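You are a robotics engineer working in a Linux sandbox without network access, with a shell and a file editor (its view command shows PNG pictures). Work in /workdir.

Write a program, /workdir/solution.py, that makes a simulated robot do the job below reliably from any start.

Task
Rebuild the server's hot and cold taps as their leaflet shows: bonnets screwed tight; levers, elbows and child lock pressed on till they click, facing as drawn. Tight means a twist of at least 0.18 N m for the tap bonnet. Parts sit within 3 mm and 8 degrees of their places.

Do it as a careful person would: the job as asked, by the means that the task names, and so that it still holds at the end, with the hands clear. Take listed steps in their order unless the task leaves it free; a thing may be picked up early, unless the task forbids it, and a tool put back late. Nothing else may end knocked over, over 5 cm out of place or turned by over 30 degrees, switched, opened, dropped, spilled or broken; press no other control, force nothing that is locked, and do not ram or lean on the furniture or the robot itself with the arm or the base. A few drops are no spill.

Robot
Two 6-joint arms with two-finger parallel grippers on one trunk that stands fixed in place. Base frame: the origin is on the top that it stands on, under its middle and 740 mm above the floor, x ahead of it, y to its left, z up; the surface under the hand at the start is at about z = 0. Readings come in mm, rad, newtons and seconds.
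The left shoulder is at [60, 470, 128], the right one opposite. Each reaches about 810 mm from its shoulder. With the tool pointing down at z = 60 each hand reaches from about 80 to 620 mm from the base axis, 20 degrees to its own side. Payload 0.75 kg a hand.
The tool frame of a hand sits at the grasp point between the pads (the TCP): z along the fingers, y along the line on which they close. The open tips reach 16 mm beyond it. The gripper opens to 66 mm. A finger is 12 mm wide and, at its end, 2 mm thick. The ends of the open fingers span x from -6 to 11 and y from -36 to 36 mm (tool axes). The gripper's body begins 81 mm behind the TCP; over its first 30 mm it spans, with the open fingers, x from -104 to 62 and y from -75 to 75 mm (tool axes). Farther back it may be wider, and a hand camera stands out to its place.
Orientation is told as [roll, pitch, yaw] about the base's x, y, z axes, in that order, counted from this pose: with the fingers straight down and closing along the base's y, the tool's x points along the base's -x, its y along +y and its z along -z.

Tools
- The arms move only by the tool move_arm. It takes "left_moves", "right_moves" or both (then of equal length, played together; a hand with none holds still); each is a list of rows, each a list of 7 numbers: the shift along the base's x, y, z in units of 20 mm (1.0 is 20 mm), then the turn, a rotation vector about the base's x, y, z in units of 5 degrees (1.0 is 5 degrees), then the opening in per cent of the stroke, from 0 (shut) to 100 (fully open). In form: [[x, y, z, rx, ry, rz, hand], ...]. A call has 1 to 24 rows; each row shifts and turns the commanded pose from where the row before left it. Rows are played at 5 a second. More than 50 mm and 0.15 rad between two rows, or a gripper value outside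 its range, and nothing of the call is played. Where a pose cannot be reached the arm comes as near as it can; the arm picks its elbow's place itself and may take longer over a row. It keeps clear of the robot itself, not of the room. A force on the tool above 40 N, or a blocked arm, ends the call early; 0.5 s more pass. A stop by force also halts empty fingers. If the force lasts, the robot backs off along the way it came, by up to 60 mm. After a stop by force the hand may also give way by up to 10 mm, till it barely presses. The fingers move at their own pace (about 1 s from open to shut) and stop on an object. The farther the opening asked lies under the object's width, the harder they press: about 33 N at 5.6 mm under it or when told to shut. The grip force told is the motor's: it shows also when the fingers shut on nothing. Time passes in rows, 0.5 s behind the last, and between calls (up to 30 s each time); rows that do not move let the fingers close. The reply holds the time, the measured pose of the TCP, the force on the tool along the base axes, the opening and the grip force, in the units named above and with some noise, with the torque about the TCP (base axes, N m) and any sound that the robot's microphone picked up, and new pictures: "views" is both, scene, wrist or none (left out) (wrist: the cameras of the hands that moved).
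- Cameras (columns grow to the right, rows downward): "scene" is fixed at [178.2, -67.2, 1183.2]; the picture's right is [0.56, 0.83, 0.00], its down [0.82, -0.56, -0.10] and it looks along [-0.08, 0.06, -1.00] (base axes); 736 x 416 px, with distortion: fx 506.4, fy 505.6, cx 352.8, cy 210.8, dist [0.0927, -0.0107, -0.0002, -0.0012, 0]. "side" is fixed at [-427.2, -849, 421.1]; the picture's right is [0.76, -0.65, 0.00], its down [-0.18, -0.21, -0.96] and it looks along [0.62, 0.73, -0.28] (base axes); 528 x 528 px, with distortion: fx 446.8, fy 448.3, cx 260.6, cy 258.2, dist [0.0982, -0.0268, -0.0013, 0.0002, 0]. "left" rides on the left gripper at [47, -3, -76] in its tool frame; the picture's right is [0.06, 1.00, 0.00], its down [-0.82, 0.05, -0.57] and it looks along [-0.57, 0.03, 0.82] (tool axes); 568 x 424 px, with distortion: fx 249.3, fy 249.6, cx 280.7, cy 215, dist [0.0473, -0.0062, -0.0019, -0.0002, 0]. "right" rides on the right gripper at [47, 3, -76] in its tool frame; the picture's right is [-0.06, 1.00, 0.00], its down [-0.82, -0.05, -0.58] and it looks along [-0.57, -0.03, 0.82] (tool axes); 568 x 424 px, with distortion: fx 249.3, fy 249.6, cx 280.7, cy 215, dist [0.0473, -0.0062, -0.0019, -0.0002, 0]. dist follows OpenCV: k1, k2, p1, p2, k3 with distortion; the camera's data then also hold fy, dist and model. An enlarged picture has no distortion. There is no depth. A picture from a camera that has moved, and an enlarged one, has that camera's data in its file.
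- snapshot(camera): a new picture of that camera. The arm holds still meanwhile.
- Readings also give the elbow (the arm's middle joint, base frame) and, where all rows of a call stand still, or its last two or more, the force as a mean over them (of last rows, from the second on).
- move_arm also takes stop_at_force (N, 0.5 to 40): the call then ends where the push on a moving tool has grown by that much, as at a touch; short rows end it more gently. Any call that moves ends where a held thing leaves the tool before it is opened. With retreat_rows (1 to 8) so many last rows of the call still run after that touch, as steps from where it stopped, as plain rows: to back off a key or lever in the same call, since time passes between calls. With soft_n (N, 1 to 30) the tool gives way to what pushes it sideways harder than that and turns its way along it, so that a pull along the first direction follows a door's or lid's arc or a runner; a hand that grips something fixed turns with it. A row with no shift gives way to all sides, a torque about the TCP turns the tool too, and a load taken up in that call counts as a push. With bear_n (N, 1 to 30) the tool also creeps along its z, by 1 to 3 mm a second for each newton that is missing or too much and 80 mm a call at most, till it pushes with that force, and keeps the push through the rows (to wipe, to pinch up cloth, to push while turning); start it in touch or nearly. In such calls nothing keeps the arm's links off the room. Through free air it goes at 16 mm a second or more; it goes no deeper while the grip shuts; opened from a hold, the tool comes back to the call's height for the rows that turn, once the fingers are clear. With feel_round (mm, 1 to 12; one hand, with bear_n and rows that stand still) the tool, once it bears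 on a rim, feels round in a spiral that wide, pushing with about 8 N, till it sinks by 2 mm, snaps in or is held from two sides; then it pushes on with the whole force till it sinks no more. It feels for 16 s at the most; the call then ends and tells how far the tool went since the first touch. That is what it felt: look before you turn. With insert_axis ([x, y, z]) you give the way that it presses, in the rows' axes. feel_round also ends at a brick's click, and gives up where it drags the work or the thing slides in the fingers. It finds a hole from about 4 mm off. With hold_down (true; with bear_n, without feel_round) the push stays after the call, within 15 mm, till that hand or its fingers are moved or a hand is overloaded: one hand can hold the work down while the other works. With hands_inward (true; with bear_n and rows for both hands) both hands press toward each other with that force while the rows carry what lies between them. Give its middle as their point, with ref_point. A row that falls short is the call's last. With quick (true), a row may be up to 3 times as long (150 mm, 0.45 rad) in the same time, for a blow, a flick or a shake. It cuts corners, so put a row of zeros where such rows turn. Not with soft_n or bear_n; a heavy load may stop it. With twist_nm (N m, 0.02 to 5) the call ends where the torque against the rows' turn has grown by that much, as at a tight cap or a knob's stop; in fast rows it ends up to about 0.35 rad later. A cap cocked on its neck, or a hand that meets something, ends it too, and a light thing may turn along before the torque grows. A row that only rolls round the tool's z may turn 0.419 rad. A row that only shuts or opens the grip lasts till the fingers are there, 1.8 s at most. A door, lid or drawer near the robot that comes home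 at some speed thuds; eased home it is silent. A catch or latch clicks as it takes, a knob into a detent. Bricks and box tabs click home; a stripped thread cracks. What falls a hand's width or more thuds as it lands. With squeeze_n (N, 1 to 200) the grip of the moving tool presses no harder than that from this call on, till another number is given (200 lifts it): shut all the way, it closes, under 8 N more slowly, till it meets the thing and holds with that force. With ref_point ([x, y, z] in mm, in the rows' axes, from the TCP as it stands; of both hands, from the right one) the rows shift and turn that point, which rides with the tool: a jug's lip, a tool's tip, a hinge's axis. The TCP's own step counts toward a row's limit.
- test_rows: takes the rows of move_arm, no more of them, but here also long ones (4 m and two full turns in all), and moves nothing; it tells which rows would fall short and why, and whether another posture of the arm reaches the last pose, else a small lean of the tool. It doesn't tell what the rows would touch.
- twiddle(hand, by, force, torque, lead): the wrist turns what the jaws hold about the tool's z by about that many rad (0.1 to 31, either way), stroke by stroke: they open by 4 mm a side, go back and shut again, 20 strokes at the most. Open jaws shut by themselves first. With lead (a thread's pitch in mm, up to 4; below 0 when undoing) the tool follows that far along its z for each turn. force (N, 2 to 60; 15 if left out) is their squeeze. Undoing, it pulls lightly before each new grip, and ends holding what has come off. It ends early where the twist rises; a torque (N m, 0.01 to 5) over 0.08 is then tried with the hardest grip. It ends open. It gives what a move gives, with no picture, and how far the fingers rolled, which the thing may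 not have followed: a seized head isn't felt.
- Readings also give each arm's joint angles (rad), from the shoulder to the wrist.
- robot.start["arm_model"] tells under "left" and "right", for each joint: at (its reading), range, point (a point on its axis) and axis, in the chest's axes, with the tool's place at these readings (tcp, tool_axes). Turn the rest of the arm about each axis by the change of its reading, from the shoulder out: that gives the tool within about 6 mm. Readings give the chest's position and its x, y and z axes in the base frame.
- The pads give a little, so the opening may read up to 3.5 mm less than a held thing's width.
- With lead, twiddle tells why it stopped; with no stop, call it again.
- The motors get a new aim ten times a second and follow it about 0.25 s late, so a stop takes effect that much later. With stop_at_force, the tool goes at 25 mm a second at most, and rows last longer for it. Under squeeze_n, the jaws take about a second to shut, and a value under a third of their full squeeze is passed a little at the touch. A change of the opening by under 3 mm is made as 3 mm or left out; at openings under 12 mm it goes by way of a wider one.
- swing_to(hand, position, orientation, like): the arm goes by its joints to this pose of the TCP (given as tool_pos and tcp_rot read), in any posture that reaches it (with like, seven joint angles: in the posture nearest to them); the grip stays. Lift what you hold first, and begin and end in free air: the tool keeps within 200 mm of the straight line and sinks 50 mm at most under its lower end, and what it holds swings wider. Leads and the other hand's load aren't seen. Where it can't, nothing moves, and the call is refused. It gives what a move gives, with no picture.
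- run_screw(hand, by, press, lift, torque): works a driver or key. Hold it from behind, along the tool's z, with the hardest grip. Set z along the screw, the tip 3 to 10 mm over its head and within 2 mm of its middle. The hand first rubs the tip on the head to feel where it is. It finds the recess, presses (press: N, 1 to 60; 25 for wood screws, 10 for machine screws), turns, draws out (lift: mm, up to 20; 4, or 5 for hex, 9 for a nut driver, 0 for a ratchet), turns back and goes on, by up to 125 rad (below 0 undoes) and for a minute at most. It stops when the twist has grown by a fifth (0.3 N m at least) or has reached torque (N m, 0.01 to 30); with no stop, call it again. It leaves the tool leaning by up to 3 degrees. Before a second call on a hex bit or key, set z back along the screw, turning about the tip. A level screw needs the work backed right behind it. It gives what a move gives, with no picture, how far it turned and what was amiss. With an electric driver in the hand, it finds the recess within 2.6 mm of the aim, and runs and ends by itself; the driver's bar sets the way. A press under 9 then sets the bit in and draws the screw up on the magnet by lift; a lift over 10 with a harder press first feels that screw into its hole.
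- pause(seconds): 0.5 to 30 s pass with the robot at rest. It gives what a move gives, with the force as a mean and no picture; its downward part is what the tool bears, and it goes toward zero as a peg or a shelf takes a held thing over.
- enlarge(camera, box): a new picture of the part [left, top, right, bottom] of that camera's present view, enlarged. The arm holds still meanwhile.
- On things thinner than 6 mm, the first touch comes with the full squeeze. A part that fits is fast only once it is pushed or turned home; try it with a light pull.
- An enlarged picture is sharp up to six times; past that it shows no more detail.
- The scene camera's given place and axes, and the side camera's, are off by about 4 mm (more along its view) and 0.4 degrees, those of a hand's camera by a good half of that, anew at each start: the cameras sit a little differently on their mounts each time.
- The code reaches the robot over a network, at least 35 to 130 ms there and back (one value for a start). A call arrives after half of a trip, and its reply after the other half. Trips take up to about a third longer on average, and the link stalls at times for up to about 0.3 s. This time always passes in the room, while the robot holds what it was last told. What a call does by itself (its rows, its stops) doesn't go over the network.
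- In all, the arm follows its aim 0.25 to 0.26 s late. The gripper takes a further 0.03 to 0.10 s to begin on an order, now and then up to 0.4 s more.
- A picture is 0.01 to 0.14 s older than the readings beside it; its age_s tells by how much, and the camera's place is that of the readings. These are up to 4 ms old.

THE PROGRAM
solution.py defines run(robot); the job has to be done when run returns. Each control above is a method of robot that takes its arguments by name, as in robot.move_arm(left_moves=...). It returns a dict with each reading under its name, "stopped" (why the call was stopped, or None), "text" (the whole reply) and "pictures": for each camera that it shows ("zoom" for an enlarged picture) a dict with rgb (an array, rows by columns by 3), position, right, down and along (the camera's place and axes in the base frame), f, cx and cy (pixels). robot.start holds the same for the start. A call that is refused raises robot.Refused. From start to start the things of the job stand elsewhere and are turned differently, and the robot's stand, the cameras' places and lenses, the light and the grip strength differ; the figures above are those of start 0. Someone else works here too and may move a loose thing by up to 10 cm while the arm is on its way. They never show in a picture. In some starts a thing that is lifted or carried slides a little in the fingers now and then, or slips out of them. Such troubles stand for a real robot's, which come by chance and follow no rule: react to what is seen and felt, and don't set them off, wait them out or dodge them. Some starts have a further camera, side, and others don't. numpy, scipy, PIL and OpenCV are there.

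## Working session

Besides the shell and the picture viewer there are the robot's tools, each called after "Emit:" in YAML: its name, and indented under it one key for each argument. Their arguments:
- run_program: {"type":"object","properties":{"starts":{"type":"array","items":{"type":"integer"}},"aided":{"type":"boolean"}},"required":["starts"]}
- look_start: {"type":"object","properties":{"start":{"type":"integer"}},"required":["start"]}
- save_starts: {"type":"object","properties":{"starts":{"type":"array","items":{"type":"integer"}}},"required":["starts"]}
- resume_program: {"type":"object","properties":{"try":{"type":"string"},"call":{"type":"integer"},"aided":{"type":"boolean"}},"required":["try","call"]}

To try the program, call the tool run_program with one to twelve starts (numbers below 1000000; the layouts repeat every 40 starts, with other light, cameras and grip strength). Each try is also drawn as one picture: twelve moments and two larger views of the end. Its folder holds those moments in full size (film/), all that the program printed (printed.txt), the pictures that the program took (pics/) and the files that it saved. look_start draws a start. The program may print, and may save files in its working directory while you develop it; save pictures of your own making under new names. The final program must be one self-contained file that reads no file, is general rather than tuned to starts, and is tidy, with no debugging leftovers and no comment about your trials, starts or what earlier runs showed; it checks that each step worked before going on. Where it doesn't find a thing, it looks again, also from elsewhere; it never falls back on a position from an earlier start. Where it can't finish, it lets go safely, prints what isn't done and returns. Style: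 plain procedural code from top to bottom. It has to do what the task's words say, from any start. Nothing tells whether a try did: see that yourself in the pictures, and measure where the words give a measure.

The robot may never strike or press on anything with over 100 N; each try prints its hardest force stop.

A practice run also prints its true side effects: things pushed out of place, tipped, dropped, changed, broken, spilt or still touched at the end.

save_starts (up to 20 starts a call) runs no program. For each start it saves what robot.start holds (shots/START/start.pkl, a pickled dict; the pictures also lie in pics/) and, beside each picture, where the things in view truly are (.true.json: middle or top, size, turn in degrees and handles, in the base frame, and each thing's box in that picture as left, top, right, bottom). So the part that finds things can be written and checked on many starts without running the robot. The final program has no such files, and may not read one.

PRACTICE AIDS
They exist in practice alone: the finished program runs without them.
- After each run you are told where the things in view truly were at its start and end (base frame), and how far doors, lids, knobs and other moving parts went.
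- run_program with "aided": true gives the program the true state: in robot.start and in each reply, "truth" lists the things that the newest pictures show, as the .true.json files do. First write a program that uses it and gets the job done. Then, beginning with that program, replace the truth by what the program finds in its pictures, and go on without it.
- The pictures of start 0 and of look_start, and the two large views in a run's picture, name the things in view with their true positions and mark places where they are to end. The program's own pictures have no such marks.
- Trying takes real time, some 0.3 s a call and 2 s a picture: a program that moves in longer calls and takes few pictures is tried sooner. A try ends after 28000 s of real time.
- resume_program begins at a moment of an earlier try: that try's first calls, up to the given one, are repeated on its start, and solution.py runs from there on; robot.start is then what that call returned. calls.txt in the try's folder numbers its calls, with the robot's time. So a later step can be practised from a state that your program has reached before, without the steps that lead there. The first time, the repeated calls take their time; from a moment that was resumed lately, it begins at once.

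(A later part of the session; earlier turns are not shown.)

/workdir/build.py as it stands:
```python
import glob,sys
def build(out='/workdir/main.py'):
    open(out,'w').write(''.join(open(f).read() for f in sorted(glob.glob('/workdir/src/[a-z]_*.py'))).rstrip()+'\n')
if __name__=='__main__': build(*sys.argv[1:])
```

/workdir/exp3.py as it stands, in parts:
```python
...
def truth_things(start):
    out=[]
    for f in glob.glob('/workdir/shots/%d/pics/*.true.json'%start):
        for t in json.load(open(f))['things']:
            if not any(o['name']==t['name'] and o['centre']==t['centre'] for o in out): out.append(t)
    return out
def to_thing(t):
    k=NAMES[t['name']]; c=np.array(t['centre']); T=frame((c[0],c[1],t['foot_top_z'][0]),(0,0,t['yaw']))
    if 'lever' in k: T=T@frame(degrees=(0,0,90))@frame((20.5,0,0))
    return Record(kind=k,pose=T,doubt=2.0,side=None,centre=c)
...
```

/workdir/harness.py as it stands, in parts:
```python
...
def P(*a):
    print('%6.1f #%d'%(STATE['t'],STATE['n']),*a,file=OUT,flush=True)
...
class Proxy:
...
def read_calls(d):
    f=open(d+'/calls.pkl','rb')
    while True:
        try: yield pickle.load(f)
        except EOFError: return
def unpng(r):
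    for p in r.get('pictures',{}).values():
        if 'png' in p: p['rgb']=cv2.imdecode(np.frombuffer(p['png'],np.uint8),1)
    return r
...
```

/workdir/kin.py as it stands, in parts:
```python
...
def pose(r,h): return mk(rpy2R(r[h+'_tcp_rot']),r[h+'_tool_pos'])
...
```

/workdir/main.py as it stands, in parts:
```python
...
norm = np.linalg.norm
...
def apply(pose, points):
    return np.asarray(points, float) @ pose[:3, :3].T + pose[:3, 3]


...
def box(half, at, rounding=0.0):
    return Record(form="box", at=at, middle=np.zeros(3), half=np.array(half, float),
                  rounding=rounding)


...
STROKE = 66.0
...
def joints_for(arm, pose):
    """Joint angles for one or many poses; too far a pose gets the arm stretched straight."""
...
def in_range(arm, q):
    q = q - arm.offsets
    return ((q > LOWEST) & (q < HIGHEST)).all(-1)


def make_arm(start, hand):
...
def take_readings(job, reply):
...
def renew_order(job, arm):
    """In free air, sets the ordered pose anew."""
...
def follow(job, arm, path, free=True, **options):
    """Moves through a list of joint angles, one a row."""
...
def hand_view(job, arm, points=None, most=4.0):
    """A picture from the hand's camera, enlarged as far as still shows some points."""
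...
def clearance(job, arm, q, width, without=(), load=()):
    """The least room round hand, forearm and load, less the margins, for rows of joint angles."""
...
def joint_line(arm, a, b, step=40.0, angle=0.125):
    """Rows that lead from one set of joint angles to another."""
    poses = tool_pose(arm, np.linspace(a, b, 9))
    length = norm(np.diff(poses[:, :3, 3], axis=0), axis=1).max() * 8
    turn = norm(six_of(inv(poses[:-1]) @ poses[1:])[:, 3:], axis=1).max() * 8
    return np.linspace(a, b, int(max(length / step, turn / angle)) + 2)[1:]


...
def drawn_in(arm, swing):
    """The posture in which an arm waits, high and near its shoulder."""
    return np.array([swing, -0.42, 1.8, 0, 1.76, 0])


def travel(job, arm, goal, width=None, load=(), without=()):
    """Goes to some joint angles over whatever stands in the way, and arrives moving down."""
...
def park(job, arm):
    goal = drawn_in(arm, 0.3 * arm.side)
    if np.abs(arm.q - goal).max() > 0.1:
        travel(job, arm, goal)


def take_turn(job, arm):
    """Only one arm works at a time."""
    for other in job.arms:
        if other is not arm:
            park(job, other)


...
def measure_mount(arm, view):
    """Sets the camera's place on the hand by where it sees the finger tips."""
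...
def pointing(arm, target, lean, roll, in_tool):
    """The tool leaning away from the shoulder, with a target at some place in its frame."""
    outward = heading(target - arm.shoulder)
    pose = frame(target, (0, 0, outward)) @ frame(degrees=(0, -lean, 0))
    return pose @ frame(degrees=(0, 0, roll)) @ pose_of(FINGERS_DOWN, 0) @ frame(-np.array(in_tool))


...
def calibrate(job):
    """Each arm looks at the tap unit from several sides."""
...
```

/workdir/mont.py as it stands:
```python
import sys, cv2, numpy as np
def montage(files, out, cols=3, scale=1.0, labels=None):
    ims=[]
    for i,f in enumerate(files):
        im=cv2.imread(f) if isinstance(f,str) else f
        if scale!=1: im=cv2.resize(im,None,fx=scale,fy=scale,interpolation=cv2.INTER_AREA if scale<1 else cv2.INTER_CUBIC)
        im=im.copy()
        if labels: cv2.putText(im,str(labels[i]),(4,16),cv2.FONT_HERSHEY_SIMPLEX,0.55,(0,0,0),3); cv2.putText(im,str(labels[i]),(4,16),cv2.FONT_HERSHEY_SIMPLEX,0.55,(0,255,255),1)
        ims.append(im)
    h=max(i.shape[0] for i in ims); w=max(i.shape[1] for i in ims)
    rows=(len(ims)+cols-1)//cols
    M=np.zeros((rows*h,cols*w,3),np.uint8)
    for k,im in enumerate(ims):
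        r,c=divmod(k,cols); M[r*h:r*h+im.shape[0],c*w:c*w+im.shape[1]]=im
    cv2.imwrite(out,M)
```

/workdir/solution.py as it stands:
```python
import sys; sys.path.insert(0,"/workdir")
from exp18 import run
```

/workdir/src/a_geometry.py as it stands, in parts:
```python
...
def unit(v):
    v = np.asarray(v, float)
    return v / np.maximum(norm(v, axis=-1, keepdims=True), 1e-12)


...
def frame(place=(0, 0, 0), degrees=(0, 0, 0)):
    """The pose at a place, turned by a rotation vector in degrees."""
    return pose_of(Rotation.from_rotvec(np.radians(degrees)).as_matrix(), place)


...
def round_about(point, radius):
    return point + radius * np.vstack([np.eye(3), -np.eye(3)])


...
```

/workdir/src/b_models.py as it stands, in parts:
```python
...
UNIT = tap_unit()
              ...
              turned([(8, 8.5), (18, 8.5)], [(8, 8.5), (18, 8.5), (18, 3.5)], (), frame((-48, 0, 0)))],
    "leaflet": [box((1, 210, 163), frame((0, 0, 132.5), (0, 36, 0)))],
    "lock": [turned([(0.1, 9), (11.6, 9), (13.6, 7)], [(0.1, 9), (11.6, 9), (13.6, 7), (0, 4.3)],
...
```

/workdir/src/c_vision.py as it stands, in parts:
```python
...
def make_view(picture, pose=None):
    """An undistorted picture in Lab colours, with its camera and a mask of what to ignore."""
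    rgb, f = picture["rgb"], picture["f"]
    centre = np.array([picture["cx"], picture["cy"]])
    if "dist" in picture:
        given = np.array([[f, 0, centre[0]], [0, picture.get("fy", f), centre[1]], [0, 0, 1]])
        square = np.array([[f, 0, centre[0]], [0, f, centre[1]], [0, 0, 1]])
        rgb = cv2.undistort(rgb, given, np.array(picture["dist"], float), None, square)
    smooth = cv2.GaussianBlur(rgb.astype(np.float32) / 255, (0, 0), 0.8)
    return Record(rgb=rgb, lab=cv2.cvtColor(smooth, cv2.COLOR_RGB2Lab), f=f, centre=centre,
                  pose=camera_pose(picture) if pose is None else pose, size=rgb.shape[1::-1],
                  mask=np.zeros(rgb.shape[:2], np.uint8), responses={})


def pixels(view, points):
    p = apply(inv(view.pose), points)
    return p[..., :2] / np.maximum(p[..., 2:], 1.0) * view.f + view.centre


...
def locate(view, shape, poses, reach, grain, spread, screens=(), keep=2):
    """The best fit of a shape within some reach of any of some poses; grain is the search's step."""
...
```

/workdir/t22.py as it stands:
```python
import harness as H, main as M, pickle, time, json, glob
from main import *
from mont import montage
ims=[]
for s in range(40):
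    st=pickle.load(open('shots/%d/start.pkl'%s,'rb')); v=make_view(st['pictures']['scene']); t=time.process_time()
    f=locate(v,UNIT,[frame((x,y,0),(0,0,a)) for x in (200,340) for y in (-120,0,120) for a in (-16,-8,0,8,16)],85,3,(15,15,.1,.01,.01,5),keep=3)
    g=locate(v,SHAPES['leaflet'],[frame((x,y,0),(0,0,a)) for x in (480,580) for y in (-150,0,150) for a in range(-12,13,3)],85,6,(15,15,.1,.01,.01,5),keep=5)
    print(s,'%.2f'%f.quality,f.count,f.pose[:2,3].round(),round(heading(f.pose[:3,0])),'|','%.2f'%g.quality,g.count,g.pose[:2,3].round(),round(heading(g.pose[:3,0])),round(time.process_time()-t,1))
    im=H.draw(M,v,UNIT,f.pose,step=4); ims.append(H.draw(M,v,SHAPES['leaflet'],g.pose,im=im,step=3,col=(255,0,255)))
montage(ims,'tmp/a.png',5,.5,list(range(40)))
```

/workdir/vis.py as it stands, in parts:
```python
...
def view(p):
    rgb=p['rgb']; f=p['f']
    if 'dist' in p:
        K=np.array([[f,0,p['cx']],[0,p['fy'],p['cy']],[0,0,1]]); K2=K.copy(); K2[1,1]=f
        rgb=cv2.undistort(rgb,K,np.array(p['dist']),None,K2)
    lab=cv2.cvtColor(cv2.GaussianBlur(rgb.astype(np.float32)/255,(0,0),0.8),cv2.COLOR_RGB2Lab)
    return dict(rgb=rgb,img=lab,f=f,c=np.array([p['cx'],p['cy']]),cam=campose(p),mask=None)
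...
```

```bash
cd /workdir && python - <<'E'
import cv2
from mont import montage
im=cv2.imread('tmp/a.png')
c=lambda s: im[s//5*208:s//5*208+208,s%5*368:s%5*368+368]
L=[9,29,23,17,22,39,7,33]
montage([c(s) for s in L],'tmp/b.png',4,1.25)
E
```

```text
(no output)
```

View /workdir/tmp/b.png

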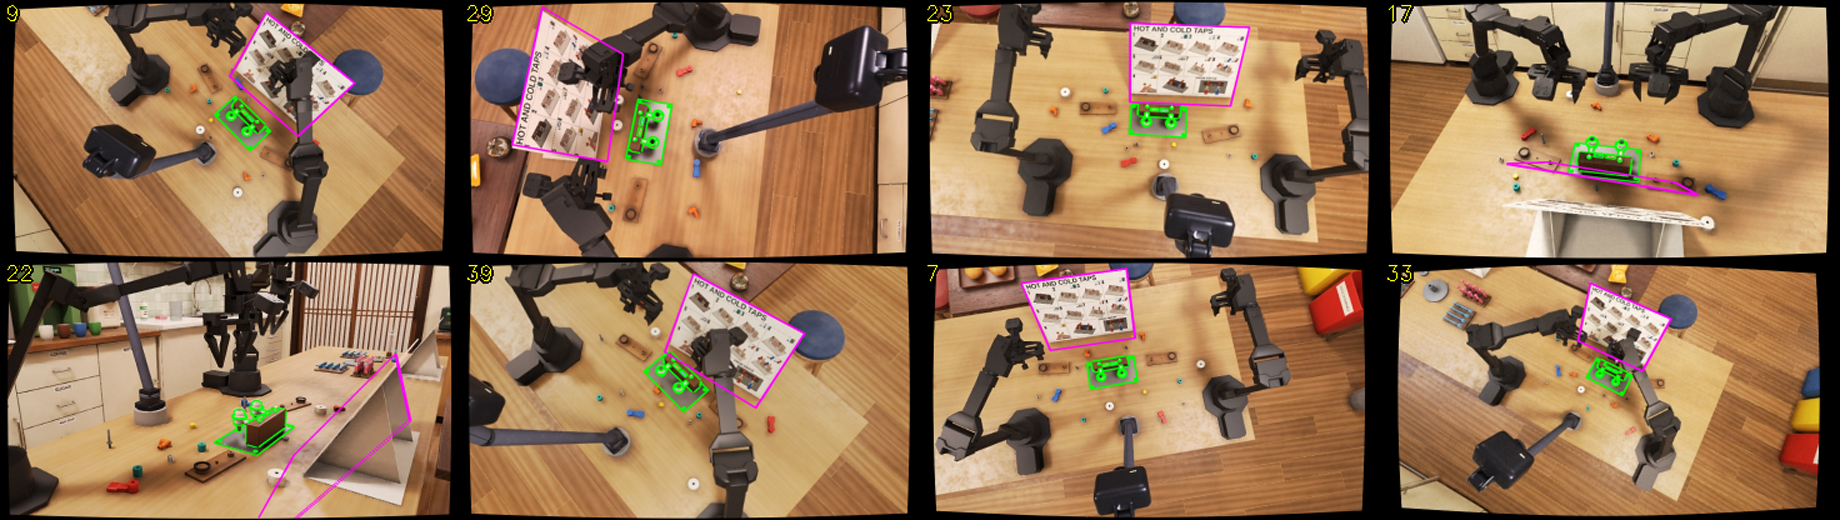

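```bash
cd /workdir && python - <<'E'
p='src/b_models.py'; s=open(p).read()
s=s.replace('[box((1, 210, 163), frame((0, 0, 132.5), (0, 36, 0)))]','[box((1, 210, 148.5), frame((67.4, 0, 132.5), (0, 27, 0)))]')
open(p,'w').write(s)
p='src/c_vision.py'; s=open(p).read()
s=s.replace('''    if "dist" in picture:''','''    mask = np.zeros(rgb.shape[:2], np.uint8)
    if "dist" in picture:''').replace('''        rgb = cv2.undistort(rgb, given, np.array(picture["dist"], float), None, square)
''','''        x, y = cv2.initUndistortRectifyMap(given, np.array(picture["dist"], float), None, square,
                                           rgb.shape[1::-1], cv2.CV_32FC1)
        rgb = cv2.remap(rgb, x, y, cv2.INTER_LINEAR, None, cv2.BORDER_REPLICATE)
        mask = cv2.remap(mask, x, y, cv2.INTER_NEAREST, None, cv2.BORDER_CONSTANT, 1)
''').replace("mask=np.zeros(rgb.shape[:2], np.uint8), responses","mask=mask, responses")
open(p,'w').write(s)
E
python build.py && sed -i 's/for x in (480,580)/for x in (380,480)/; s/for s in range(40)/for s in (0,9,12,29,23,17,22,39,4,31)/' t22.py && python t22.py
cat > exp19.py <<'E'
from exp3 import *
def tiles(job,camera,lens,n):
    size=np.array(lens.size,float); w=size/n*1.12
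    for i in range(n):
        for j in range(n):
            c=(size-w)*[i/(n-1),j/(n-1)]; yield c,c+w
def run(robot):
    S=int(os.getcwd().split('start')[-1]); robot=H.Proxy(robot); st=robot.start
    job=Record(robot=robot,arms=[M.make_arm(st,h) for h in M.HANDS],things=[],unit=None); M.take_readings(job,st)
    for arm in job.arms: P(M.measure_mount(arm,M.make_view(st['pictures'][arm.hand])))
    for arm in job.arms:
        renew_order(job,arm); a=drawn_in(arm,arm.q[0]); b=drawn_in(arm,.3*arm.side)
        follow(job,arm,np.vstack([joint_line(arm,arm.q,a),joint_line(arm,a,b)]))
    v=make_view(robot.snapshot(camera='scene')['pictures']['scene'])
    f=locate(v,UNIT,[frame((x,y,0),(0,0,a)) for x in (200,340) for y in (-120,0,120) for a in (-8,0,8)],85,3,(15,15,.1,.01,.01,5),keep=3); job.unit=f.pose
    P(f.quality,calibrate(job),job.unit[:3,3])
    for arm in job.arms: park(job,arm)
    log=[]
    def keep(tag,view): log.append((tag,H.STATE['n'],view.pose,np.packbits(view.mask),[(a.q,a.width) for a in job.arms]))
    keep('scene',make_view(robot.snapshot(camera='scene')['pictures']['scene']))
    g=np.array([(x,y,0) for x in range(-100,600,20) for y in range(-520,521,20)]); u=pixels(v,g)
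    for lo,hi in tiles(job,'scene',v,4):
        if ((u>lo)&(u<hi)).all(1).sum()>5: keep('tile',make_view(robot.enlarge(camera='scene',box=[int(x) for x in np.r_[lo,hi]])['pictures']['zoom']))
    things=[to_thing(t) for t in truth_things(S%40)]; rng=np.random.default_rng(S)
    for arm in job.arms:
        take_turn(job,arm)
        for sw,r,lean in ((-45,260,0),(-95,260,-20)):
            p=arm.shoulder*[1,1,0]+[r*np.cos(np.radians(sw)),r*np.sin(np.radians(sw))*arm.side,290]
            travel(job,arm,joints_for(arm,pointing(arm,p,lean,0,(0,0,0))),STROKE); keep('wide',hand_view(job,arm))
            for lo,hi in tiles(job,arm.hand,arm.lens,2): keep('wtile',make_view(robot.enlarge(camera=arm.hand,box=[int(x) for x in np.r_[lo,hi]])['pictures']['zoom'],arm.pose@arm.mount))
        for t in things:
            if t.kind in('stem','spring','ring') and t.centre[1]*arm.side>0 and t.centre[0]<430:
                q=joints_for(arm,pointing(arm,t.centre*[1,1,0],0,0,(3,0,115)))
                if in_range(arm,q) and clearance(job,arm,q[None],STROKE)>5: travel(job,arm,q,STROKE); keep('close',hand_view(job,arm,round_about(t.centre,75)))
    job.robot=None; pickle.dump((job,log),open('log.pkl','wb'))
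E
sed -i 's/exp18/exp19/' solution.py
```

```text
0 0.78 747 [190.  39.] 0 | 0.65 300 [427. 140.] -2 1.4
9 0.82 688 [203. -13.] 0 | 0.72 354 [416. -17.] 3 1.4
12 0.79 685 [243.  -7.] 0 | 0.87 170 [ 405. -104.] -6 1.2
29 0.71 742 [199.  -5.] 0 | 0.67 360 [427. -69.] 4 1.4
23 0.79 683 [247.  37.] 0 | 0.73 361 [412. -48.] 2 1.4
17 0.79 715 [331.  35.] 0 | 0.64 312 [540.  64.] 1 1.5
22 0.71 660 [288. 102.] -1 | 0.39 361 [337. 315.] 8 1.3
39 0.77 678 [296.  37.] 0 | 0.76 361 [479. -33.] 12 1.5
4 0.80 681 [241.  89.] 0 | 0.95 156 [441.  75.] 2 1.4
31 0.75 676 [300.  38.] 0 | 0.54 204 [522.  42.] 2 1.1
```

Emit:
run_program:
  starts: [210,212,214,232,226,217,222,228,234,231,229,202]

```text
start 210: the program ran to its end; ended at 98 s after 77 calls; force stops 0; side effects: none; picture: runs/032_start210/film.png
truly, at the start (base frame, mm): valve cup middle [449.0, -41.0, 10.0], turned 28.0 degrees; valve stem middle [412.0, 205.0, 26.0], turned -106.0 degrees; valve spring middle [290.0, 11.0, 12.0], turned 97.0 degrees; sealing ring middle [313.0, 255.0, 21.0], turned -94.0 degrees; valve cup middle [213.0, -24.0, 10.0], turned -90.0 degrees; valve stem middle [418.0, 51.0, 26.0], turned 81.0 degrees; valve spring middle [113.0, -324.0, 8.0], turned 80.0 degrees; sealing ring middle [409.0, -275.0, 21.0], turned -111.0 degrees; tap bonnet middle [189.0, 79.0, 12.0], turned -119.0 degrees; red tap lever middle [283.0, -268.0, 13.0], turned 49.0 degrees; inlet elbow middle [428.0, 133.0, 8.0], turned 168.0 degrees; tap bonnet middle [217.0, -440.0, 12.0], turned 104.0 degrees; blue tap lever middle [414.0, 366.0, 10.0], turned -171.0 degrees; inlet elbow middle [51.0, -149.0, 8.0], turned -12.0 degrees; child lock button middle [329.0, -438.0, 7.0],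 turned 167.0 degrees; tap parts block middle [310.0, 207.0, 10.0], turned -94.0 degrees
truly, at the end (base frame, mm): valve cup middle [449.0, -41.0, 10.0], turned 28.0 degrees; valve stem middle [412.0, 205.0, 26.0], turned -106.0 degrees; valve spring middle [290.0, 11.0, 12.0], turned 97.0 degrees; sealing ring middle [313.0, 255.0, 21.0], turned -94.0 degrees; valve cup middle [213.0, -24.0, 10.0], turned -90.0 degrees; valve stem middle [418.0, 51.0, 26.0], turned 81.0 degrees; valve spring middle [113.0, -324.0, 8.0], turned 80.0 degrees; sealing ring middle [409.0, -275.0, 21.0], turned -111.0 degrees; tap bonnet middle [189.0, 79.0, 12.0], turned -119.0 degrees; red tap lever middle [283.0, -268.0, 13.0], turned 49.0 degrees; inlet elbow middle [428.0, 133.0, 8.0], turned 168.0 degrees; tap bonnet middle [217.0, -440.0, 12.0], turned 104.0 degrees; blue tap lever middle [414.0, 366.0, 10.0], turned -171.0 degrees; inlet elbow middle [51.0, -149.0, 8.0], turned -12.0 degrees; child lock button middle [329.0, -438.0, 7.0], turned 167.0 degrees; tap parts block middle [426.0, -230.0, 10.0], turned -111.0 degrees

start 212: the program ran to its end; ended at 87 s after 77 calls; force stops 0; side effects: none; picture: runs/032_start212/film.png
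truly, at the start (base frame, mm): valve cup middle [370.0, 149.0, 10.0], turned -44.0 degrees; valve stem middle [475.0, 237.0, 26.0], turned -108.0 degrees; valve spring middle [270.0, 9.0, 12.0], turned 53.0 degrees; sealing ring middle [251.0, 315.0, 21.0], turned -69.0 degrees; valve cup middle [346.0, -154.0, 10.0], turned -13.0 degrees; valve stem middle [2.0, -215.0, 26.0], turned 23.0 degrees; valve spring middle [201.0, -371.0, 8.0], turned -116.0 degrees; sealing ring middle [261.0, -275.0, 21.0], turned -76.0 degrees; tap bonnet middle [69.0, 79.0, 12.0], turned 121.0 degrees; red tap lever middle [146.0, -69.0, 13.0], turned 152.0 degrees; inlet elbow middle [134.0, 63.0, 8.0], turned 100.0 degrees; tap bonnet middle [71.0, -70.0, 12.0], turned 107.0 degrees; blue tap lever middle [94.0, 319.0, 10.0], turned -156.0 degrees; inlet elbow middle [156.0, -228.0, 8.0], turned 51.0 degrees; child lock button middle [255.0, -362.0, 7.0], turned 48.0 degrees; tap leaflet middle [497.0, -117.0, 133.0], turned -96.0 degrees
truly, at the end (base frame, mm): valve cup middle [370.0, 149.0, 10.0], turned -44.0 degrees; valve stem middle [475.0, 237.0, 26.0], turned -108.0 degrees; valve spring middle [270.0, 9.0, 12.0], turned 53.0 degrees; sealing ring middle [251.0, 315.0, 21.0], turned -69.0 degrees; valve cup middle [346.0, -154.0, 10.0], turned -13.0 degrees; valve stem middle [2.0, -215.0, 26.0], turned 23.0 degrees; valve spring middle [201.0, -371.0, 8.0], turned -116.0 degrees; sealing ring middle [261.0, -275.0, 21.0], turned -76.0 degrees; tap bonnet middle [69.0, 79.0, 12.0], turned 121.0 degrees; red tap lever middle [146.0, -69.0, 13.0], turned 152.0 degrees; inlet elbow middle [134.0, 63.0, 8.0], turned 100.0 degrees; tap bonnet middle [71.0, -70.0,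 12.0], turned 107.0 degrees; blue tap lever middle [94.0, 319.0, 10.0], turned -156.0 degrees; inlet elbow middle [156.0, -228.0, 8.0], turned 51.0 degrees; child lock button middle [255.0, -362.0, 7.0], turned 48.0 degrees; tap parts block middle [249.0, -229.0, 10.0], turned -76.0 degrees

start 214: the program ran to its end; ended at 92 s after 78 calls; force stops 0; side effects: none; picture: runs/032_start214/film.png
truly, at the start (base frame, mm): valve cup middle [353.0, -36.0, 10.0], turned 18.0 degrees; valve stem middle [65.0, 104.0, 26.0], turned 37.0 degrees; valve spring middle [-19.0, 135.0, 8.0], turned 91.0 degrees; sealing ring middle [356.0, 270.0, 21.0], turned -103.0 degrees; valve cup middle [311.0, -158.0, 10.0], turned -179.0 degrees; valve stem middle [269.0, 7.0, 30.0], turned -29.0 degrees; valve spring middle [362.0, -197.0, 8.0], turned -167.0 degrees; sealing ring middle [297.0, -325.0, 21.0], turned -89.0 degrees; tap bonnet middle [200.0, 352.0, 12.0], turned 25.0 degrees; red tap lever middle [194.0, -171.0, 13.0], turned -144.0 degrees; inlet elbow middle [115.0, 72.0, 8.0], turned -134.0 degrees; tap bonnet middle [34.0, -206.0, 12.0], turned -102.0 degrees; blue tap lever middle [145.0, 144.0, 10.0], turned -175.0 degrees; inlet elbow middle [388.0, -330.0, 8.0], turned -122.0 degrees; child lock button middle [79.0, -314.0, 7.0], turned 88.0 degrees; tap parts block middle [345.0, 223.0, 10.0], turned -103.0 degrees
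truly, at the end (base frame, mm): valve cup middle [353.0, -36.0, 10.0], turned 18.0 degrees; valve stem middle [65.0, 104.0, 26.0], turned 37.0 degrees; valve spring middle [-19.0, 135.0, 8.0], turned 91.0 degrees; sealing ring middle [356.0, 270.0, 21.0], turned -103.0 degrees; valve cup middle [311.0, -158.0, 10.0], turned -179.0 degrees; valve stem middle [269.0, 7.0, 30.0], turned -29.0 degrees; valve spring middle [362.0, -197.0, 8.0], turned -167.0 degrees; sealing ring middle [297.0, -325.0, 21.0], turned -89.0 degrees; tap bonnet middle [200.0, 352.0, 12.0], turned 25.0 degrees; red tap lever middle [194.0, -171.0, 13.0], turned -144.0 degrees; inlet elbow middle [115.0, 72.0, 8.0], turned -134.0 degrees; tap bonnet middle [34.0, -206.0, 12.0], turned -102.0 degrees; blue tap lever middle [145.0, 144.0, 10.0], turned -175.0 degrees; inlet elbow middle [388.0, -330.0, 8.0], turned -122.0 degrees; child lock button middle [79.0, -314.0, 7.0], turned 88.0 degrees; tap parts block middle [296.0, -277.0, 10.0], turned -89.0 degrees

start 232: the program ran to its end; ended at 87 s after 73 calls; force stops 0; side effects: none; picture: runs/032_start232/film.png
truly, at the start (base frame, mm): valve cup middle [437.0, 230.0, 10.0], turned -59.0 degrees; valve stem middle [288.0, 25.0, 30.0], turned -41.0 degrees; valve spring middle [349.0, 192.0, 8.0], turned -78.0 degrees; sealing ring middle [374.0, 351.0, 21.0], turned -94.0 degrees; valve cup middle [447.0, 99.0, 10.0], turned -74.0 degrees; valve stem middle [478.0, -73.0, 26.0], turned 26.0 degrees; valve spring middle [347.0, -345.0, 8.0], turned -141.0 degrees; sealing ring middle [328.0, -275.0, 21.0], turned -80.0 degrees; tap bonnet middle [268.0, 388.0, 12.0], turned -115.0 degrees; red tap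 lever middle [288.0, -114.0, 13.0], turned -78.0 degrees; inlet elbow middle [115.0, 209.0, 8.0], turned -90.0 degrees; tap bonnet middle [446.0, -231.0, 12.0], turned 140.0 degrees; blue tap lever middle [135.0, 56.0, 10.0], turned 92.0 degrees; inlet elbow middle [460.0, 0.0, 8.0], turned 97.0 degrees; child lock button middle [189.0, 123.0, 7.0], turned -163.0 degrees; tap parts block middle [319.0, -228.0, 10.0], turned -80.0 degrees
truly, at the end (base frame, mm): valve cup middle [437.0, 230.0, 10.0], turned -59.0 degrees; valve stem middle [288.0, 25.0, 30.0], turned -41.0 degrees; valve spring middle [349.0, 192.0, 8.0], turned -78.0 degrees; sealing ring middle [374.0, 351.0, 21.0], turned -94.0 degrees; valve cup middle [447.0, 99.0, 10.0], turned -74.0 degrees; valve stem middle [478.0, -73.0, 26.0], turned 26.0 degrees; valve spring middle [347.0, -345.0, 8.0], turned -141.0 degrees; sealing ring middle [328.0, -275.0, 21.0], turned -80.0 degrees; tap bonnet middle [268.0, 388.0, 12.0], turned -115.0 degrees; red tap lever middle [288.0, -114.0, 13.0], turned -78.0 degrees; inlet elbow middle [115.0, 209.0, 8.0], turned -90.0 degrees; tap bonnet middle [446.0, -231.0, 12.0], turned 140.0 degrees; blue tap lever middle [135.0, 56.0, 10.0], turned 92.0 degrees; inlet elbow middle [460.0, 0.0, 8.0], turned 97.0 degrees; child lock button middle [189.0, 123.0, 7.0], turned -163.0 degrees; tap parts block middle [319.0, -228.0, 10.0], turned -80.0 degrees

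start 226: the program ran to its end; ended at 88 s after 76 calls; force stops 0; side effects: none; picture: runs/032_start226/film.png
truly, at the start (base frame, mm): valve cup middle [136.0, 140.0, 10.0], turned -111.0 degrees; valve stem middle [283.0, 366.0, 26.0], turned -32.0 degrees; valve spring middle [290.0, 86.0, 6.0], turned 85.0 degrees; sealing ring middle [473.0, 362.0, 21.0], turned -111.0 degrees; valve cup middle [205.0, 20.0, 10.0], turned 81.0 degrees; valve stem middle [312.0, 224.0, 26.0], turned 15.0 degrees; valve spring middle [300.0, -71.0, 8.0], turned 98.0 degrees; sealing ring middle [402.0, -237.0, 21.0], turned -99.0 degrees; tap bonnet middle [349.0, 281.0, 12.0], turned -38.0 degrees; red tap lever middle [272.0, -165.0, 13.0], turned 10.0 degrees; inlet elbow middle [444.0, 111.0, 10.0], turned -15.0 degrees; tap bonnet middle [76.0, -122.0, 12.0], turned 175.0 degrees; blue tap lever middle [231.0, 172.0, 10.0], turned 175.0 degrees; inlet elbow middle [470.0, -6.0, 8.0], turned 32.0 degrees; child lock button middle [459.0, -75.0, 7.0], turned -32.0 degrees; tap parts block middle [456.0, 318.0, 10.0], turned -111.0 degrees
truly, at the end (base frame, mm): valve cup middle [136.0, 140.0, 10.0], turned -111.0 degrees; valve stem middle [283.0, 366.0, 26.0], turned -32.0 degrees; valve spring middle [290.0, 86.0, 6.0], turned 85.0 degrees; sealing ring middle [473.0, 362.0, 21.0], turned -111.0 degrees; valve cup middle [205.0, 20.0, 10.0], turned 81.0 degrees; valve stem middle [312.0, 224.0, 26.0], turned 15.0 degrees; valve spring middle [300.0, -71.0, 8.0], turned 98.0 degrees; sealing ring middle [402.0, -237.0, 21.0], turned -99.0 degrees; tap bonnet middle [349.0, 281.0, 12.0], turned -38.0 degrees; red tap lever middle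 [272.0, -165.0, 13.0], turned 10.0 degrees; inlet elbow middle [444.0, 111.0, 10.0], turned -15.0 degrees; tap bonnet middle [76.0, -122.0, 12.0], turned 175.0 degrees; blue tap lever middle [231.0, 172.0, 10.0], turned 175.0 degrees; inlet elbow middle [470.0, -6.0, 8.0], turned 32.0 degrees; child lock button middle [459.0, -75.0, 7.0], turned -32.0 degrees; tap parts block middle [410.0, -190.0, 10.0], turned -99.0 degrees

start 217: the program ran to its end; ended at 85 s after 75 calls; force stops 0; side effects: none; picture: runs/032_start217/film.png
truly, at the start (base frame, mm): valve cup middle [352.0, 271.0, 10.0], turned 168.0 degrees; valve stem middle [479.0, 26.0, 26.0], turned 152.0 degrees; valve spring middle [326.0, 192.0, 8.0], turned 28.0 degrees; sealing ring middle [428.0, 303.0, 21.0], turned -91.0 degrees; valve cup middle [507.0, -221.0, 10.0], turned -134.0 degrees; valve stem middle [319.0, -184.0, 26.0], turned -111.0 degrees; valve spring middle [411.0, -306.0, 8.0], turned 102.0 degrees; sealing ring middle [379.0, -234.0, 21.0], turned -104.0 degrees; tap bonnet middle [552.0, 349.0, 12.0], turned -83.0 degrees; red tap lever middle [289.0, -248.0, 13.0], turned -116.0 degrees; inlet elbow middle [252.0, 194.0, 8.0], turned -129.0 degrees; tap bonnet middle [78.0, -133.0, 12.0], turned 58.0 degrees; blue tap lever middle [443.0, 388.0, 10.0], turned 158.0 degrees; inlet elbow middle [122.0, -25.0, 8.0], turned 35.0 degrees; child lock button middle [467.0, -237.0, 7.0], turned -93.0 degrees; tap parts block middle [427.0, 255.0, 10.0], turned -91.0 degrees
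truly, at the end (base frame, mm): valve cup middle [352.0, 271.0, 10.0], turned 168.0 degrees; valve stem middle [479.0, 26.0, 26.0], turned 152.0 degrees; valve spring middle [326.0, 192.0, 8.0], turned 28.0 degrees; sealing ring middle [428.0, 303.0, 21.0], turned -91.0 degrees; valve cup middle [507.0, -221.0, 10.0], turned -134.0 degrees; valve stem middle [319.0, -184.0, 26.0], turned -111.0 degrees; valve spring middle [411.0, -306.0, 8.0], turned 102.0 degrees; sealing ring middle [379.0, -234.0, 21.0], turned -104.0 degrees; tap bonnet middle [552.0, 349.0, 12.0], turned -83.0 degrees; red tap lever middle [289.0, -248.0, 13.0], turned -116.0 degrees; inlet elbow middle [252.0, 194.0, 8.0], turned -129.0 degrees; tap bonnet middle [78.0, -133.0, 12.0], turned 58.0 degrees; blue tap lever middle [443.0, 388.0, 10.0], turned 158.0 degrees; inlet elbow middle [122.0, -25.0, 8.0], turned 35.0 degrees; child lock button middle [467.0, -237.0, 7.0], turned -93.0 degrees; tap parts block middle [391.0, -187.0, 10.0], turned -104.0 degrees

start 222: the program ran to its end; ended at 94 s after 77 calls; force stops 0; side effects: none; picture: runs/032_start222/film.png
truly, at the start (base frame, mm): valve cup middle [258.0, -81.0, 10.0], turned -3.0 degrees; valve stem middle [193.0, 243.0, 26.0], turned -176.0 degrees; valve spring middle [405.0, 96.0, 6.0], turned 85.0 degrees; sealing ring middle [320.0, 421.0, 21.0], turned -108.0 degrees; valve cup middle [217.0, -256.0, 10.0], turned -31.0 degrees; valve stem middle [56.0, -201.0, 26.0], turned -148.0 degrees; valve spring middle [232.0, -168.0, 8.0], turned 68.0 degrees; sealing ring middle [329.0, -174.0, 21.0], turned -97.0 degrees; tap bonnet middle [410.0, 366.0, 12.0], turned 177.0 degrees;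 red tap lever middle [237.0, -313.0, 13.0], turned -63.0 degrees; inlet elbow middle [456.0, 425.0, 8.0], turned 21.0 degrees; tap bonnet middle [476.0, -114.0, 12.0], turned -147.0 degrees; blue tap lever middle [180.0, 300.0, 10.0], turned 98.0 degrees; inlet elbow middle [161.0, -119.0, 8.0], turned -94.0 degrees; child lock button middle [144.0, 25.0, 7.0], turned -17.0 degrees; tap parts block middle [335.0, -126.0, 10.0], turned -97.0 degrees
truly, at the end (base frame, mm): valve cup middle [258.0, -81.0, 10.0], turned -3.0 degrees; valve stem middle [193.0, 243.0, 26.0], turned -176.0 degrees; valve spring middle [405.0, 96.0, 6.0], turned 85.0 degrees; sealing ring middle [320.0, 421.0, 21.0], turned -108.0 degrees; valve cup middle [217.0, -256.0, 10.0], turned -31.0 degrees; valve stem middle [56.0, -201.0, 26.0], turned -148.0 degrees; valve spring middle [232.0, -168.0, 8.0], turned 68.0 degrees; sealing ring middle [329.0, -174.0, 21.0], turned -97.0 degrees; tap bonnet middle [410.0, 366.0, 12.0], turned 177.0 degrees; red tap lever middle [237.0, -313.0, 13.0], turned -63.0 degrees; inlet elbow middle [456.0, 425.0, 8.0], turned 21.0 degrees; tap bonnet middle [476.0, -114.0, 12.0], turned -147.0 degrees; blue tap lever middle [180.0, 300.0, 10.0], turned 98.0 degrees; inlet elbow middle [161.0, -119.0, 8.0], turned -94.0 degrees; child lock button middle [144.0, 25.0, 7.0], turned -17.0 degrees; tap parts block middle [335.0, -126.0, 10.0], turned -97.0 degrees

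start 228: the program ran to its end; ended at 90 s after 72 calls; force stops 0; side effects: none; picture: runs/032_start228/film.png
truly, at the start (base frame, mm): valve cup middle [317.0, 204.0, 10.0], turned -70.0 degrees; valve stem middle [203.0, 165.0, 26.0], turned -93.0 degrees; valve spring middle [420.0, 321.0, 8.0], turned 113.0 degrees; sealing ring middle [389.0, 238.0, 21.0], turned -60.0 degrees; valve cup middle [195.0, -166.0, 10.0], turned 20.0 degrees; valve stem middle [472.0, -37.0, 26.0], turned 105.0 degrees; valve spring middle [154.0, -86.0, 8.0], turned 129.0 degrees; sealing ring middle [349.0, -344.0, 21.0], turned -109.0 degrees; tap bonnet middle [255.0, 196.0, 12.0], turned 58.0 degrees; red tap lever middle [213.0, -320.0, 13.0], turned 45.0 degrees; inlet elbow middle [171.0, -7.0, 8.0], turned 71.0 degrees; tap bonnet middle [122.0, -258.0, 12.0], turned -170.0 degrees; blue tap lever middle [263.0, -15.0, 10.0], turned -46.0 degrees; inlet elbow middle [498.0, -258.0, 8.0], turned 49.0 degrees; child lock button middle [302.0, -439.0, 7.0], turned 134.0 degrees; tap parts block middle [413.0, 197.0, 10.0], turned -60.0 degrees
truly, at the end (base frame, mm): valve cup middle [317.0, 204.0, 10.0], turned -70.0 degrees; valve stem middle [203.0, 165.0, 26.0], turned -93.0 degrees; valve spring middle [420.0, 321.0, 8.0], turned 113.0 degrees; sealing ring middle [389.0, 238.0, 21.0], turned -60.0 degrees; valve cup middle [195.0, -166.0, 10.0], turned 20.0 degrees; valve stem middle [472.0, -37.0, 26.0], turned 105.0 degrees; valve spring middle [154.0, -86.0, 8.0], turned 129.0 degrees; sealing ring middle [349.0, -344.0, 21.0], turned -109.0 degrees; tap bonnet middle [255.0, 196.0, 12.0], turned 58.0 degrees; red tap lever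 middle [213.0, -320.0, 13.0], turned 45.0 degrees; inlet elbow middle [171.0, -7.0, 8.0], turned 71.0 degrees; tap bonnet middle [122.0, -258.0, 12.0], turned -170.0 degrees; blue tap lever middle [263.0, -15.0, 10.0], turned -46.0 degrees; inlet elbow middle [498.0, -258.0, 8.0], turned 49.0 degrees; child lock button middle [302.0, -439.0, 7.0], turned 134.0 degrees; tap parts block middle [364.0, -298.0, 10.0], turned -109.0 degrees

start 234: the program ran to its end; ended at 98 s after 76 calls; force stops 0; side effects: none; picture: runs/032_start234/film.png
truly, at the start (base frame, mm): valve cup middle [170.0, 39.0, 10.0], turned 102.0 degrees; valve stem middle [125.0, -44.0, 26.0], turned 81.0 degrees; valve spring middle [323.0, -58.0, 12.0], turned -79.0 degrees; sealing ring middle [384.0, 187.0, 21.0], turned -64.0 degrees; valve cup middle [241.0, -88.0, 10.0], turned 119.0 degrees; valve stem middle [196.0, -477.0, 26.0], turned 148.0 degrees; valve spring middle [415.0, -45.0, 8.0], turned -34.0 degrees; sealing ring middle [329.0, -330.0, 21.0], turned -99.0 degrees; tap bonnet middle [209.0, 187.0, 12.0], turned -104.0 degrees; red tap lever middle [441.0, -165.0, 13.0], turned 56.0 degrees; inlet elbow middle [161.0, -90.0, 8.0], turned 147.0 degrees; tap bonnet middle [470.0, -47.0, 12.0], turned 78.0 degrees; blue tap lever middle [379.0, 271.0, 10.0], turned -99.0 degrees; inlet elbow middle [337.0, -458.0, 8.0], turned 103.0 degrees; child lock button middle [175.0, -266.0, 7.0], turned 155.0 degrees; tap parts block middle [405.0, 143.0, 10.0], turned -64.0 degrees
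truly, at the end (base frame, mm): valve cup middle [170.0, 39.0, 10.0], turned 102.0 degrees; valve stem middle [125.0, -44.0, 26.0], turned 81.0 degrees; valve spring middle [323.0, -58.0, 12.0], turned -79.0 degrees; sealing ring middle [384.0, 187.0, 21.0], turned -64.0 degrees; valve cup middle [241.0, -88.0, 10.0], turned 119.0 degrees; valve stem middle [196.0, -477.0, 26.0], turned 148.0 degrees; valve spring middle [415.0, -45.0, 8.0], turned -34.0 degrees; sealing ring middle [329.0, -330.0, 21.0], turned -99.0 degrees; tap bonnet middle [209.0, 187.0, 12.0], turned -104.0 degrees; red tap lever middle [441.0, -165.0, 13.0], turned 56.0 degrees; inlet elbow middle [161.0, -90.0, 8.0], turned 147.0 degrees; tap bonnet middle [470.0, -47.0, 12.0], turned 78.0 degrees; blue tap lever middle [379.0, 271.0, 10.0], turned -99.0 degrees; inlet elbow middle [337.0, -458.0, 8.0], turned 103.0 degrees; child lock button middle [175.0, -266.0, 7.0], turned 155.0 degrees; tap parts block middle [336.0, -282.0, 10.0], turned -99.0 degrees

start 231: the program ran to its end; ended at 95 s after 74 calls; force stops 0; side effects: none; picture: runs/032_start231/film.png
truly, at the start (base frame, mm): valve cup middle [238.0, -54.0, 10.0], turned 171.0 degrees; valve stem middle [436.0, 2.0, 26.0], turned -47.0 degrees; valve spring middle [437.0, 225.0, 8.0], turned 43.0 degrees; sealing ring middle [365.0, 302.0, 21.0], turned -91.0 degrees; valve cup middle [461.0, 106.0, 10.0], turned -14.0 degrees; valve stem middle [147.0, 56.0, 26.0], turned -76.0 degrees; valve spring middle [264.0, -329.0, 8.0], turned -138.0 degrees; sealing ring middle [364.0, -269.0, 21.0], turned -83.0 degrees; tap bonnet middle [162.0, 253.0, 12.0], turned 132.0 degrees; red tap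 lever middle [437.0, 61.0, 13.0], turned -84.0 degrees; inlet elbow middle [213.0, 334.0, 8.0], turned -98.0 degrees; tap bonnet middle [446.0, -113.0, 12.0], turned -48.0 degrees; blue tap lever middle [177.0, -11.0, 10.0], turned 175.0 degrees; inlet elbow middle [255.0, -167.0, 8.0], turned 147.0 degrees; child lock button middle [147.0, -156.0, 7.0], turned 54.0 degrees; tap parts block middle [358.0, -222.0, 10.0], turned -83.0 degrees
truly, at the end (base frame, mm): valve cup middle [238.0, -54.0, 10.0], turned 171.0 degrees; valve stem middle [436.0, 2.0, 26.0], turned -47.0 degrees; valve spring middle [437.0, 225.0, 8.0], turned 43.0 degrees; sealing ring middle [365.0, 302.0, 21.0], turned -91.0 degrees; valve cup middle [461.0, 106.0, 10.0], turned -14.0 degrees; valve stem middle [147.0, 56.0, 26.0], turned -76.0 degrees; valve spring middle [264.0, -329.0, 8.0], turned -138.0 degrees; sealing ring middle [364.0, -269.0, 21.0], turned -83.0 degrees; tap bonnet middle [162.0, 253.0, 12.0], turned 132.0 degrees; red tap lever middle [437.0, 61.0, 13.0], turned -84.0 degrees; inlet elbow middle [213.0, 334.0, 8.0], turned -98.0 degrees; tap bonnet middle [446.0, -113.0, 12.0], turned -48.0 degrees; blue tap lever middle [177.0, -11.0, 10.0], turned 175.0 degrees; inlet elbow middle [255.0, -167.0, 8.0], turned 147.0 degrees; child lock button middle [147.0, -156.0, 7.0], turned 54.0 degrees; tap parts block middle [358.0, -222.0, 10.0], turned -83.0 degrees

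start 229: the program ran to its end; ended at 95 s after 80 calls; force stops 0; side effects: none; picture: runs/032_start229/film.png
truly, at the start (base frame, mm): valve cup middle [297.0, 280.0, 10.0], turned -84.0 degrees; valve stem middle [277.0, -129.0, 26.0], turned -148.0 degrees; valve spring middle [358.0, 146.0, 8.0], turned 99.0 degrees; sealing ring middle [226.0, 289.0, 21.0], turned -93.0 degrees; valve cup middle [191.0, -406.0, 10.0], turned -167.0 degrees; valve stem middle [277.0, -172.0, 26.0], turned -105.0 degrees; valve spring middle [206.0, -171.0, 8.0], turned -81.0 degrees; sealing ring middle [263.0, -334.0, 21.0], turned -106.0 degrees; tap bonnet middle [337.0, -10.0, 12.0], turned 58.0 degrees; red tap lever middle [130.0, -265.0, 13.0], turned 120.0 degrees; inlet elbow middle [14.0, 250.0, 8.0], turned 124.0 degrees; tap bonnet middle [353.0, -105.0, 12.0], turned -102.0 degrees; blue tap lever middle [27.0, 96.0, 10.0], turned -173.0 degrees; inlet elbow middle [50.0, -66.0, 8.0], turned 176.0 degrees; child lock button middle [-89.0, -215.0, 7.0], turned -162.0 degrees; tap leaflet middle [502.0, -67.0, 133.0], turned -86.0 degrees
truly, at the end (base frame, mm): valve cup middle [297.0, 280.0, 10.0], turned -84.0 degrees; valve stem middle [277.0, -129.0, 26.0], turned -148.0 degrees; valve spring middle [358.0, 146.0, 8.0], turned 99.0 degrees; sealing ring middle [226.0, 289.0, 21.0], turned -93.0 degrees; valve cup middle [191.0, -406.0, 10.0], turned -167.0 degrees; valve stem middle [277.0, -172.0, 26.0], turned -105.0 degrees; valve spring middle [206.0, -171.0, 8.0], turned -81.0 degrees; sealing ring middle [263.0, -334.0, 21.0], turned -106.0 degrees; tap bonnet middle [337.0, -10.0, 12.0], turned 58.0 degrees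; red tap lever middle [130.0, -265.0, 13.0], turned 120.0 degrees; inlet elbow middle [14.0, 250.0, 8.0], turned 124.0 degrees; tap bonnet middle [353.0, -105.0, 12.0], turned -102.0 degrees; blue tap lever middle [27.0, 96.0, 10.0], turned -173.0 degrees; inlet elbow middle [50.0, -66.0, 8.0], turned 176.0 degrees; child lock button middle [-89.0, -215.0, 7.0], turned -162.0 degrees; tap parts block middle [277.0, -288.0, 10.0], turned -106.0 degrees

start 202: the program ran to its end; ended at 89 s after 77 calls; force stops 0; side effects: none; picture: runs/032_start202/film.png
truly, at the start (base frame, mm): valve cup middle [137.0, 130.0, 10.0], turned 4.0 degrees; valve stem middle [160.0, 291.0, 26.0], turned -81.0 degrees; valve spring middle [181.0, -32.0, 8.0], turned 55.0 degrees; sealing ring middle [354.0, 258.0, 21.0], turned -84.0 degrees; valve cup middle [426.0, -113.0, 10.0], turned -108.0 degrees; valve stem middle [506.0, -328.0, 26.0], turned 81.0 degrees; valve spring middle [351.0, -428.0, 8.0], turned 40.0 degrees; sealing ring middle [330.0, -284.0, 21.0], turned -102.0 degrees; tap bonnet middle [121.0, -7.0, 12.0], turned 118.0 degrees; red tap lever middle [166.0, -314.0, 13.0], turned -178.0 degrees; inlet elbow middle [379.0, 409.0, 8.0], turned 174.0 degrees; tap bonnet middle [453.0, 108.0, 12.0], turned 33.0 degrees; blue tap lever middle [181.0, -130.0, 10.0], turned -35.0 degrees; inlet elbow middle [439.0, -48.0, 8.0], turned 140.0 degrees; child lock button middle [239.0, -346.0, 7.0], turned -19.0 degrees; tap parts block middle [359.0, 211.0, 10.0], turned -84.0 degrees
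truly, at the end (base frame, mm): valve cup middle [137.0, 130.0, 10.0], turned 4.0 degrees; valve stem middle [160.0, 291.0, 26.0], turned -81.0 degrees; valve spring middle [181.0, -32.0, 8.0], turned 55.0 degrees; sealing ring middle [354.0, 258.0, 21.0], turned -84.0 degrees; valve cup middle [426.0, -113.0, 10.0], turned -108.0 degrees; valve stem middle [506.0, -328.0, 26.0], turned 81.0 degrees; valve spring middle [351.0, -428.0, 8.0], turned 40.0 degrees; sealing ring middle [330.0, -284.0, 21.0], turned -102.0 degrees; tap bonnet middle [121.0, -7.0, 12.0], turned 118.0 degrees; red tap lever middle [166.0, -314.0, 13.0], turned -178.0 degrees; inlet elbow middle [379.0, 409.0, 8.0], turned 174.0 degrees; tap bonnet middle [453.0, 108.0, 12.0], turned 33.0 degrees; blue tap lever middle [181.0, -130.0, 10.0], turned -35.0 degrees; inlet elbow middle [439.0, -48.0, 8.0], turned 140.0 degrees; child lock button middle [239.0, -346.0, 7.0], turned -19.0 degrees; tap parts block middle [340.0, -237.0, 10.0], turned -102.0 degrees
```

```bash
cd /workdir
cat > ds.py <<'E'
import harness as H, main as M, pickle, numpy as np, json, glob
from main import *
STARTS=[210,212,214,232,226,217,222,228,234,231,229,202]
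NAMES={'valve cup':'cup','valve stem':'stem','valve spring':'spring','sealing ring':'ring','tap bonnet':'bonnet','inlet elbow':'elbow','red tap lever':'red lever','blue tap lever':'blue lever','child lock button':'lock','tap parts block':'block','tap leaflet':'leaflet'}
def truth(s):
    out=[]
    for f in glob.glob('/workdir/shots/%d/pics/*.true.json'%(s%40)):
        for t in json.load(open(f))['things']:
            if not any(o['name']==t['name'] and o['centre']==t['centre'] for o in out): t['kind']=NAMES[t['name']]; out.append(t)
    return out
def load(s,tags):
    d='/workdir/runs/032_start%d'%s; job,log=pickle.load(open(d+'/log.pkl','rb')); want={l[1]:l for l in log if l[0] in tags}; out=[]
    for n,(name,kw,r) in enumerate(H.read_calls(d)):
        if n in want:
            tag,_,pose,mask,qs=want[n]; p=list(H.unpng(r)['pictures'].values())[0]; v=make_view(p,pose); v.tag=tag; v.qs=qs; v.cam=kw['camera']
            v.mask|=np.unpackbits(mask)[:v.mask.size].reshape(v.mask.shape); out.append(v)
    return job,out
E
cat runs/032*/out.txt | grep -v "#0 True" | cut -c1-150; python - <<'E'
from ds import *
from mont import montage
ims=[]
for s in (210,232,231):
    job,vs=load(s,('tile','wide','close','wtile'))
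    t=[v for v in vs if v.tag=='tile']; print(len(t),t[0].f,t[0].size)
    c=apply(job.unit,(30,0,0)); t.sort(key=lambda v:norm(pixels(v,c)-np.array(v.size)/2))
    ims+=[t[0].rgb[:,:,::-1],[v for v in vs if v.tag=='wide'][0].rgb[:,:,::-1],[v for v in vs if v.tag=='close'][0].rgb[:,:,::-1]]
montage(ims,'tmp/a.png',3,.85)
E
```

```text
  48.3 #24 0.8098516513691317 True [284.83  -7.43   0.  ]
  50.2 #24 0.8228476896122248 True [287.7  -60.42  -0.  ]
  47.9 #24 0.8238863938329892 True [244.47 -11.58  -0.  ]
  49.3 #24 0.80921877637356 True [243.09 -13.62   0.  ]
  47.1 #23 0.8014717238953705 True [351.32  40.67   0.  ]
  49.4 #23 0.7900876492704624 True [296.57  88.49   0.01]
  46.2 #23 0.7695120962042458 True [348.61  91.25   0.  ]
  49.0 #24 0.7982311804183327 True [345.06 -61.77   0.  ]
  50.5 #25 0.821278113530109 True [196.98 -10.23  -0.  ]
  49.8 #23 0.7987642855743877 True [289.66  43.71   0.  ]
  48.2 #23 0.7950627523118923 True [297.99  42.29   0.  ]
  49.2 #24 0.8186737301626303 True [296.84 -61.46  -0.  ]
14 1994.0 (736, 416)
13 1994.0 (736, 416)
16 2001.0 (736, 416)
```

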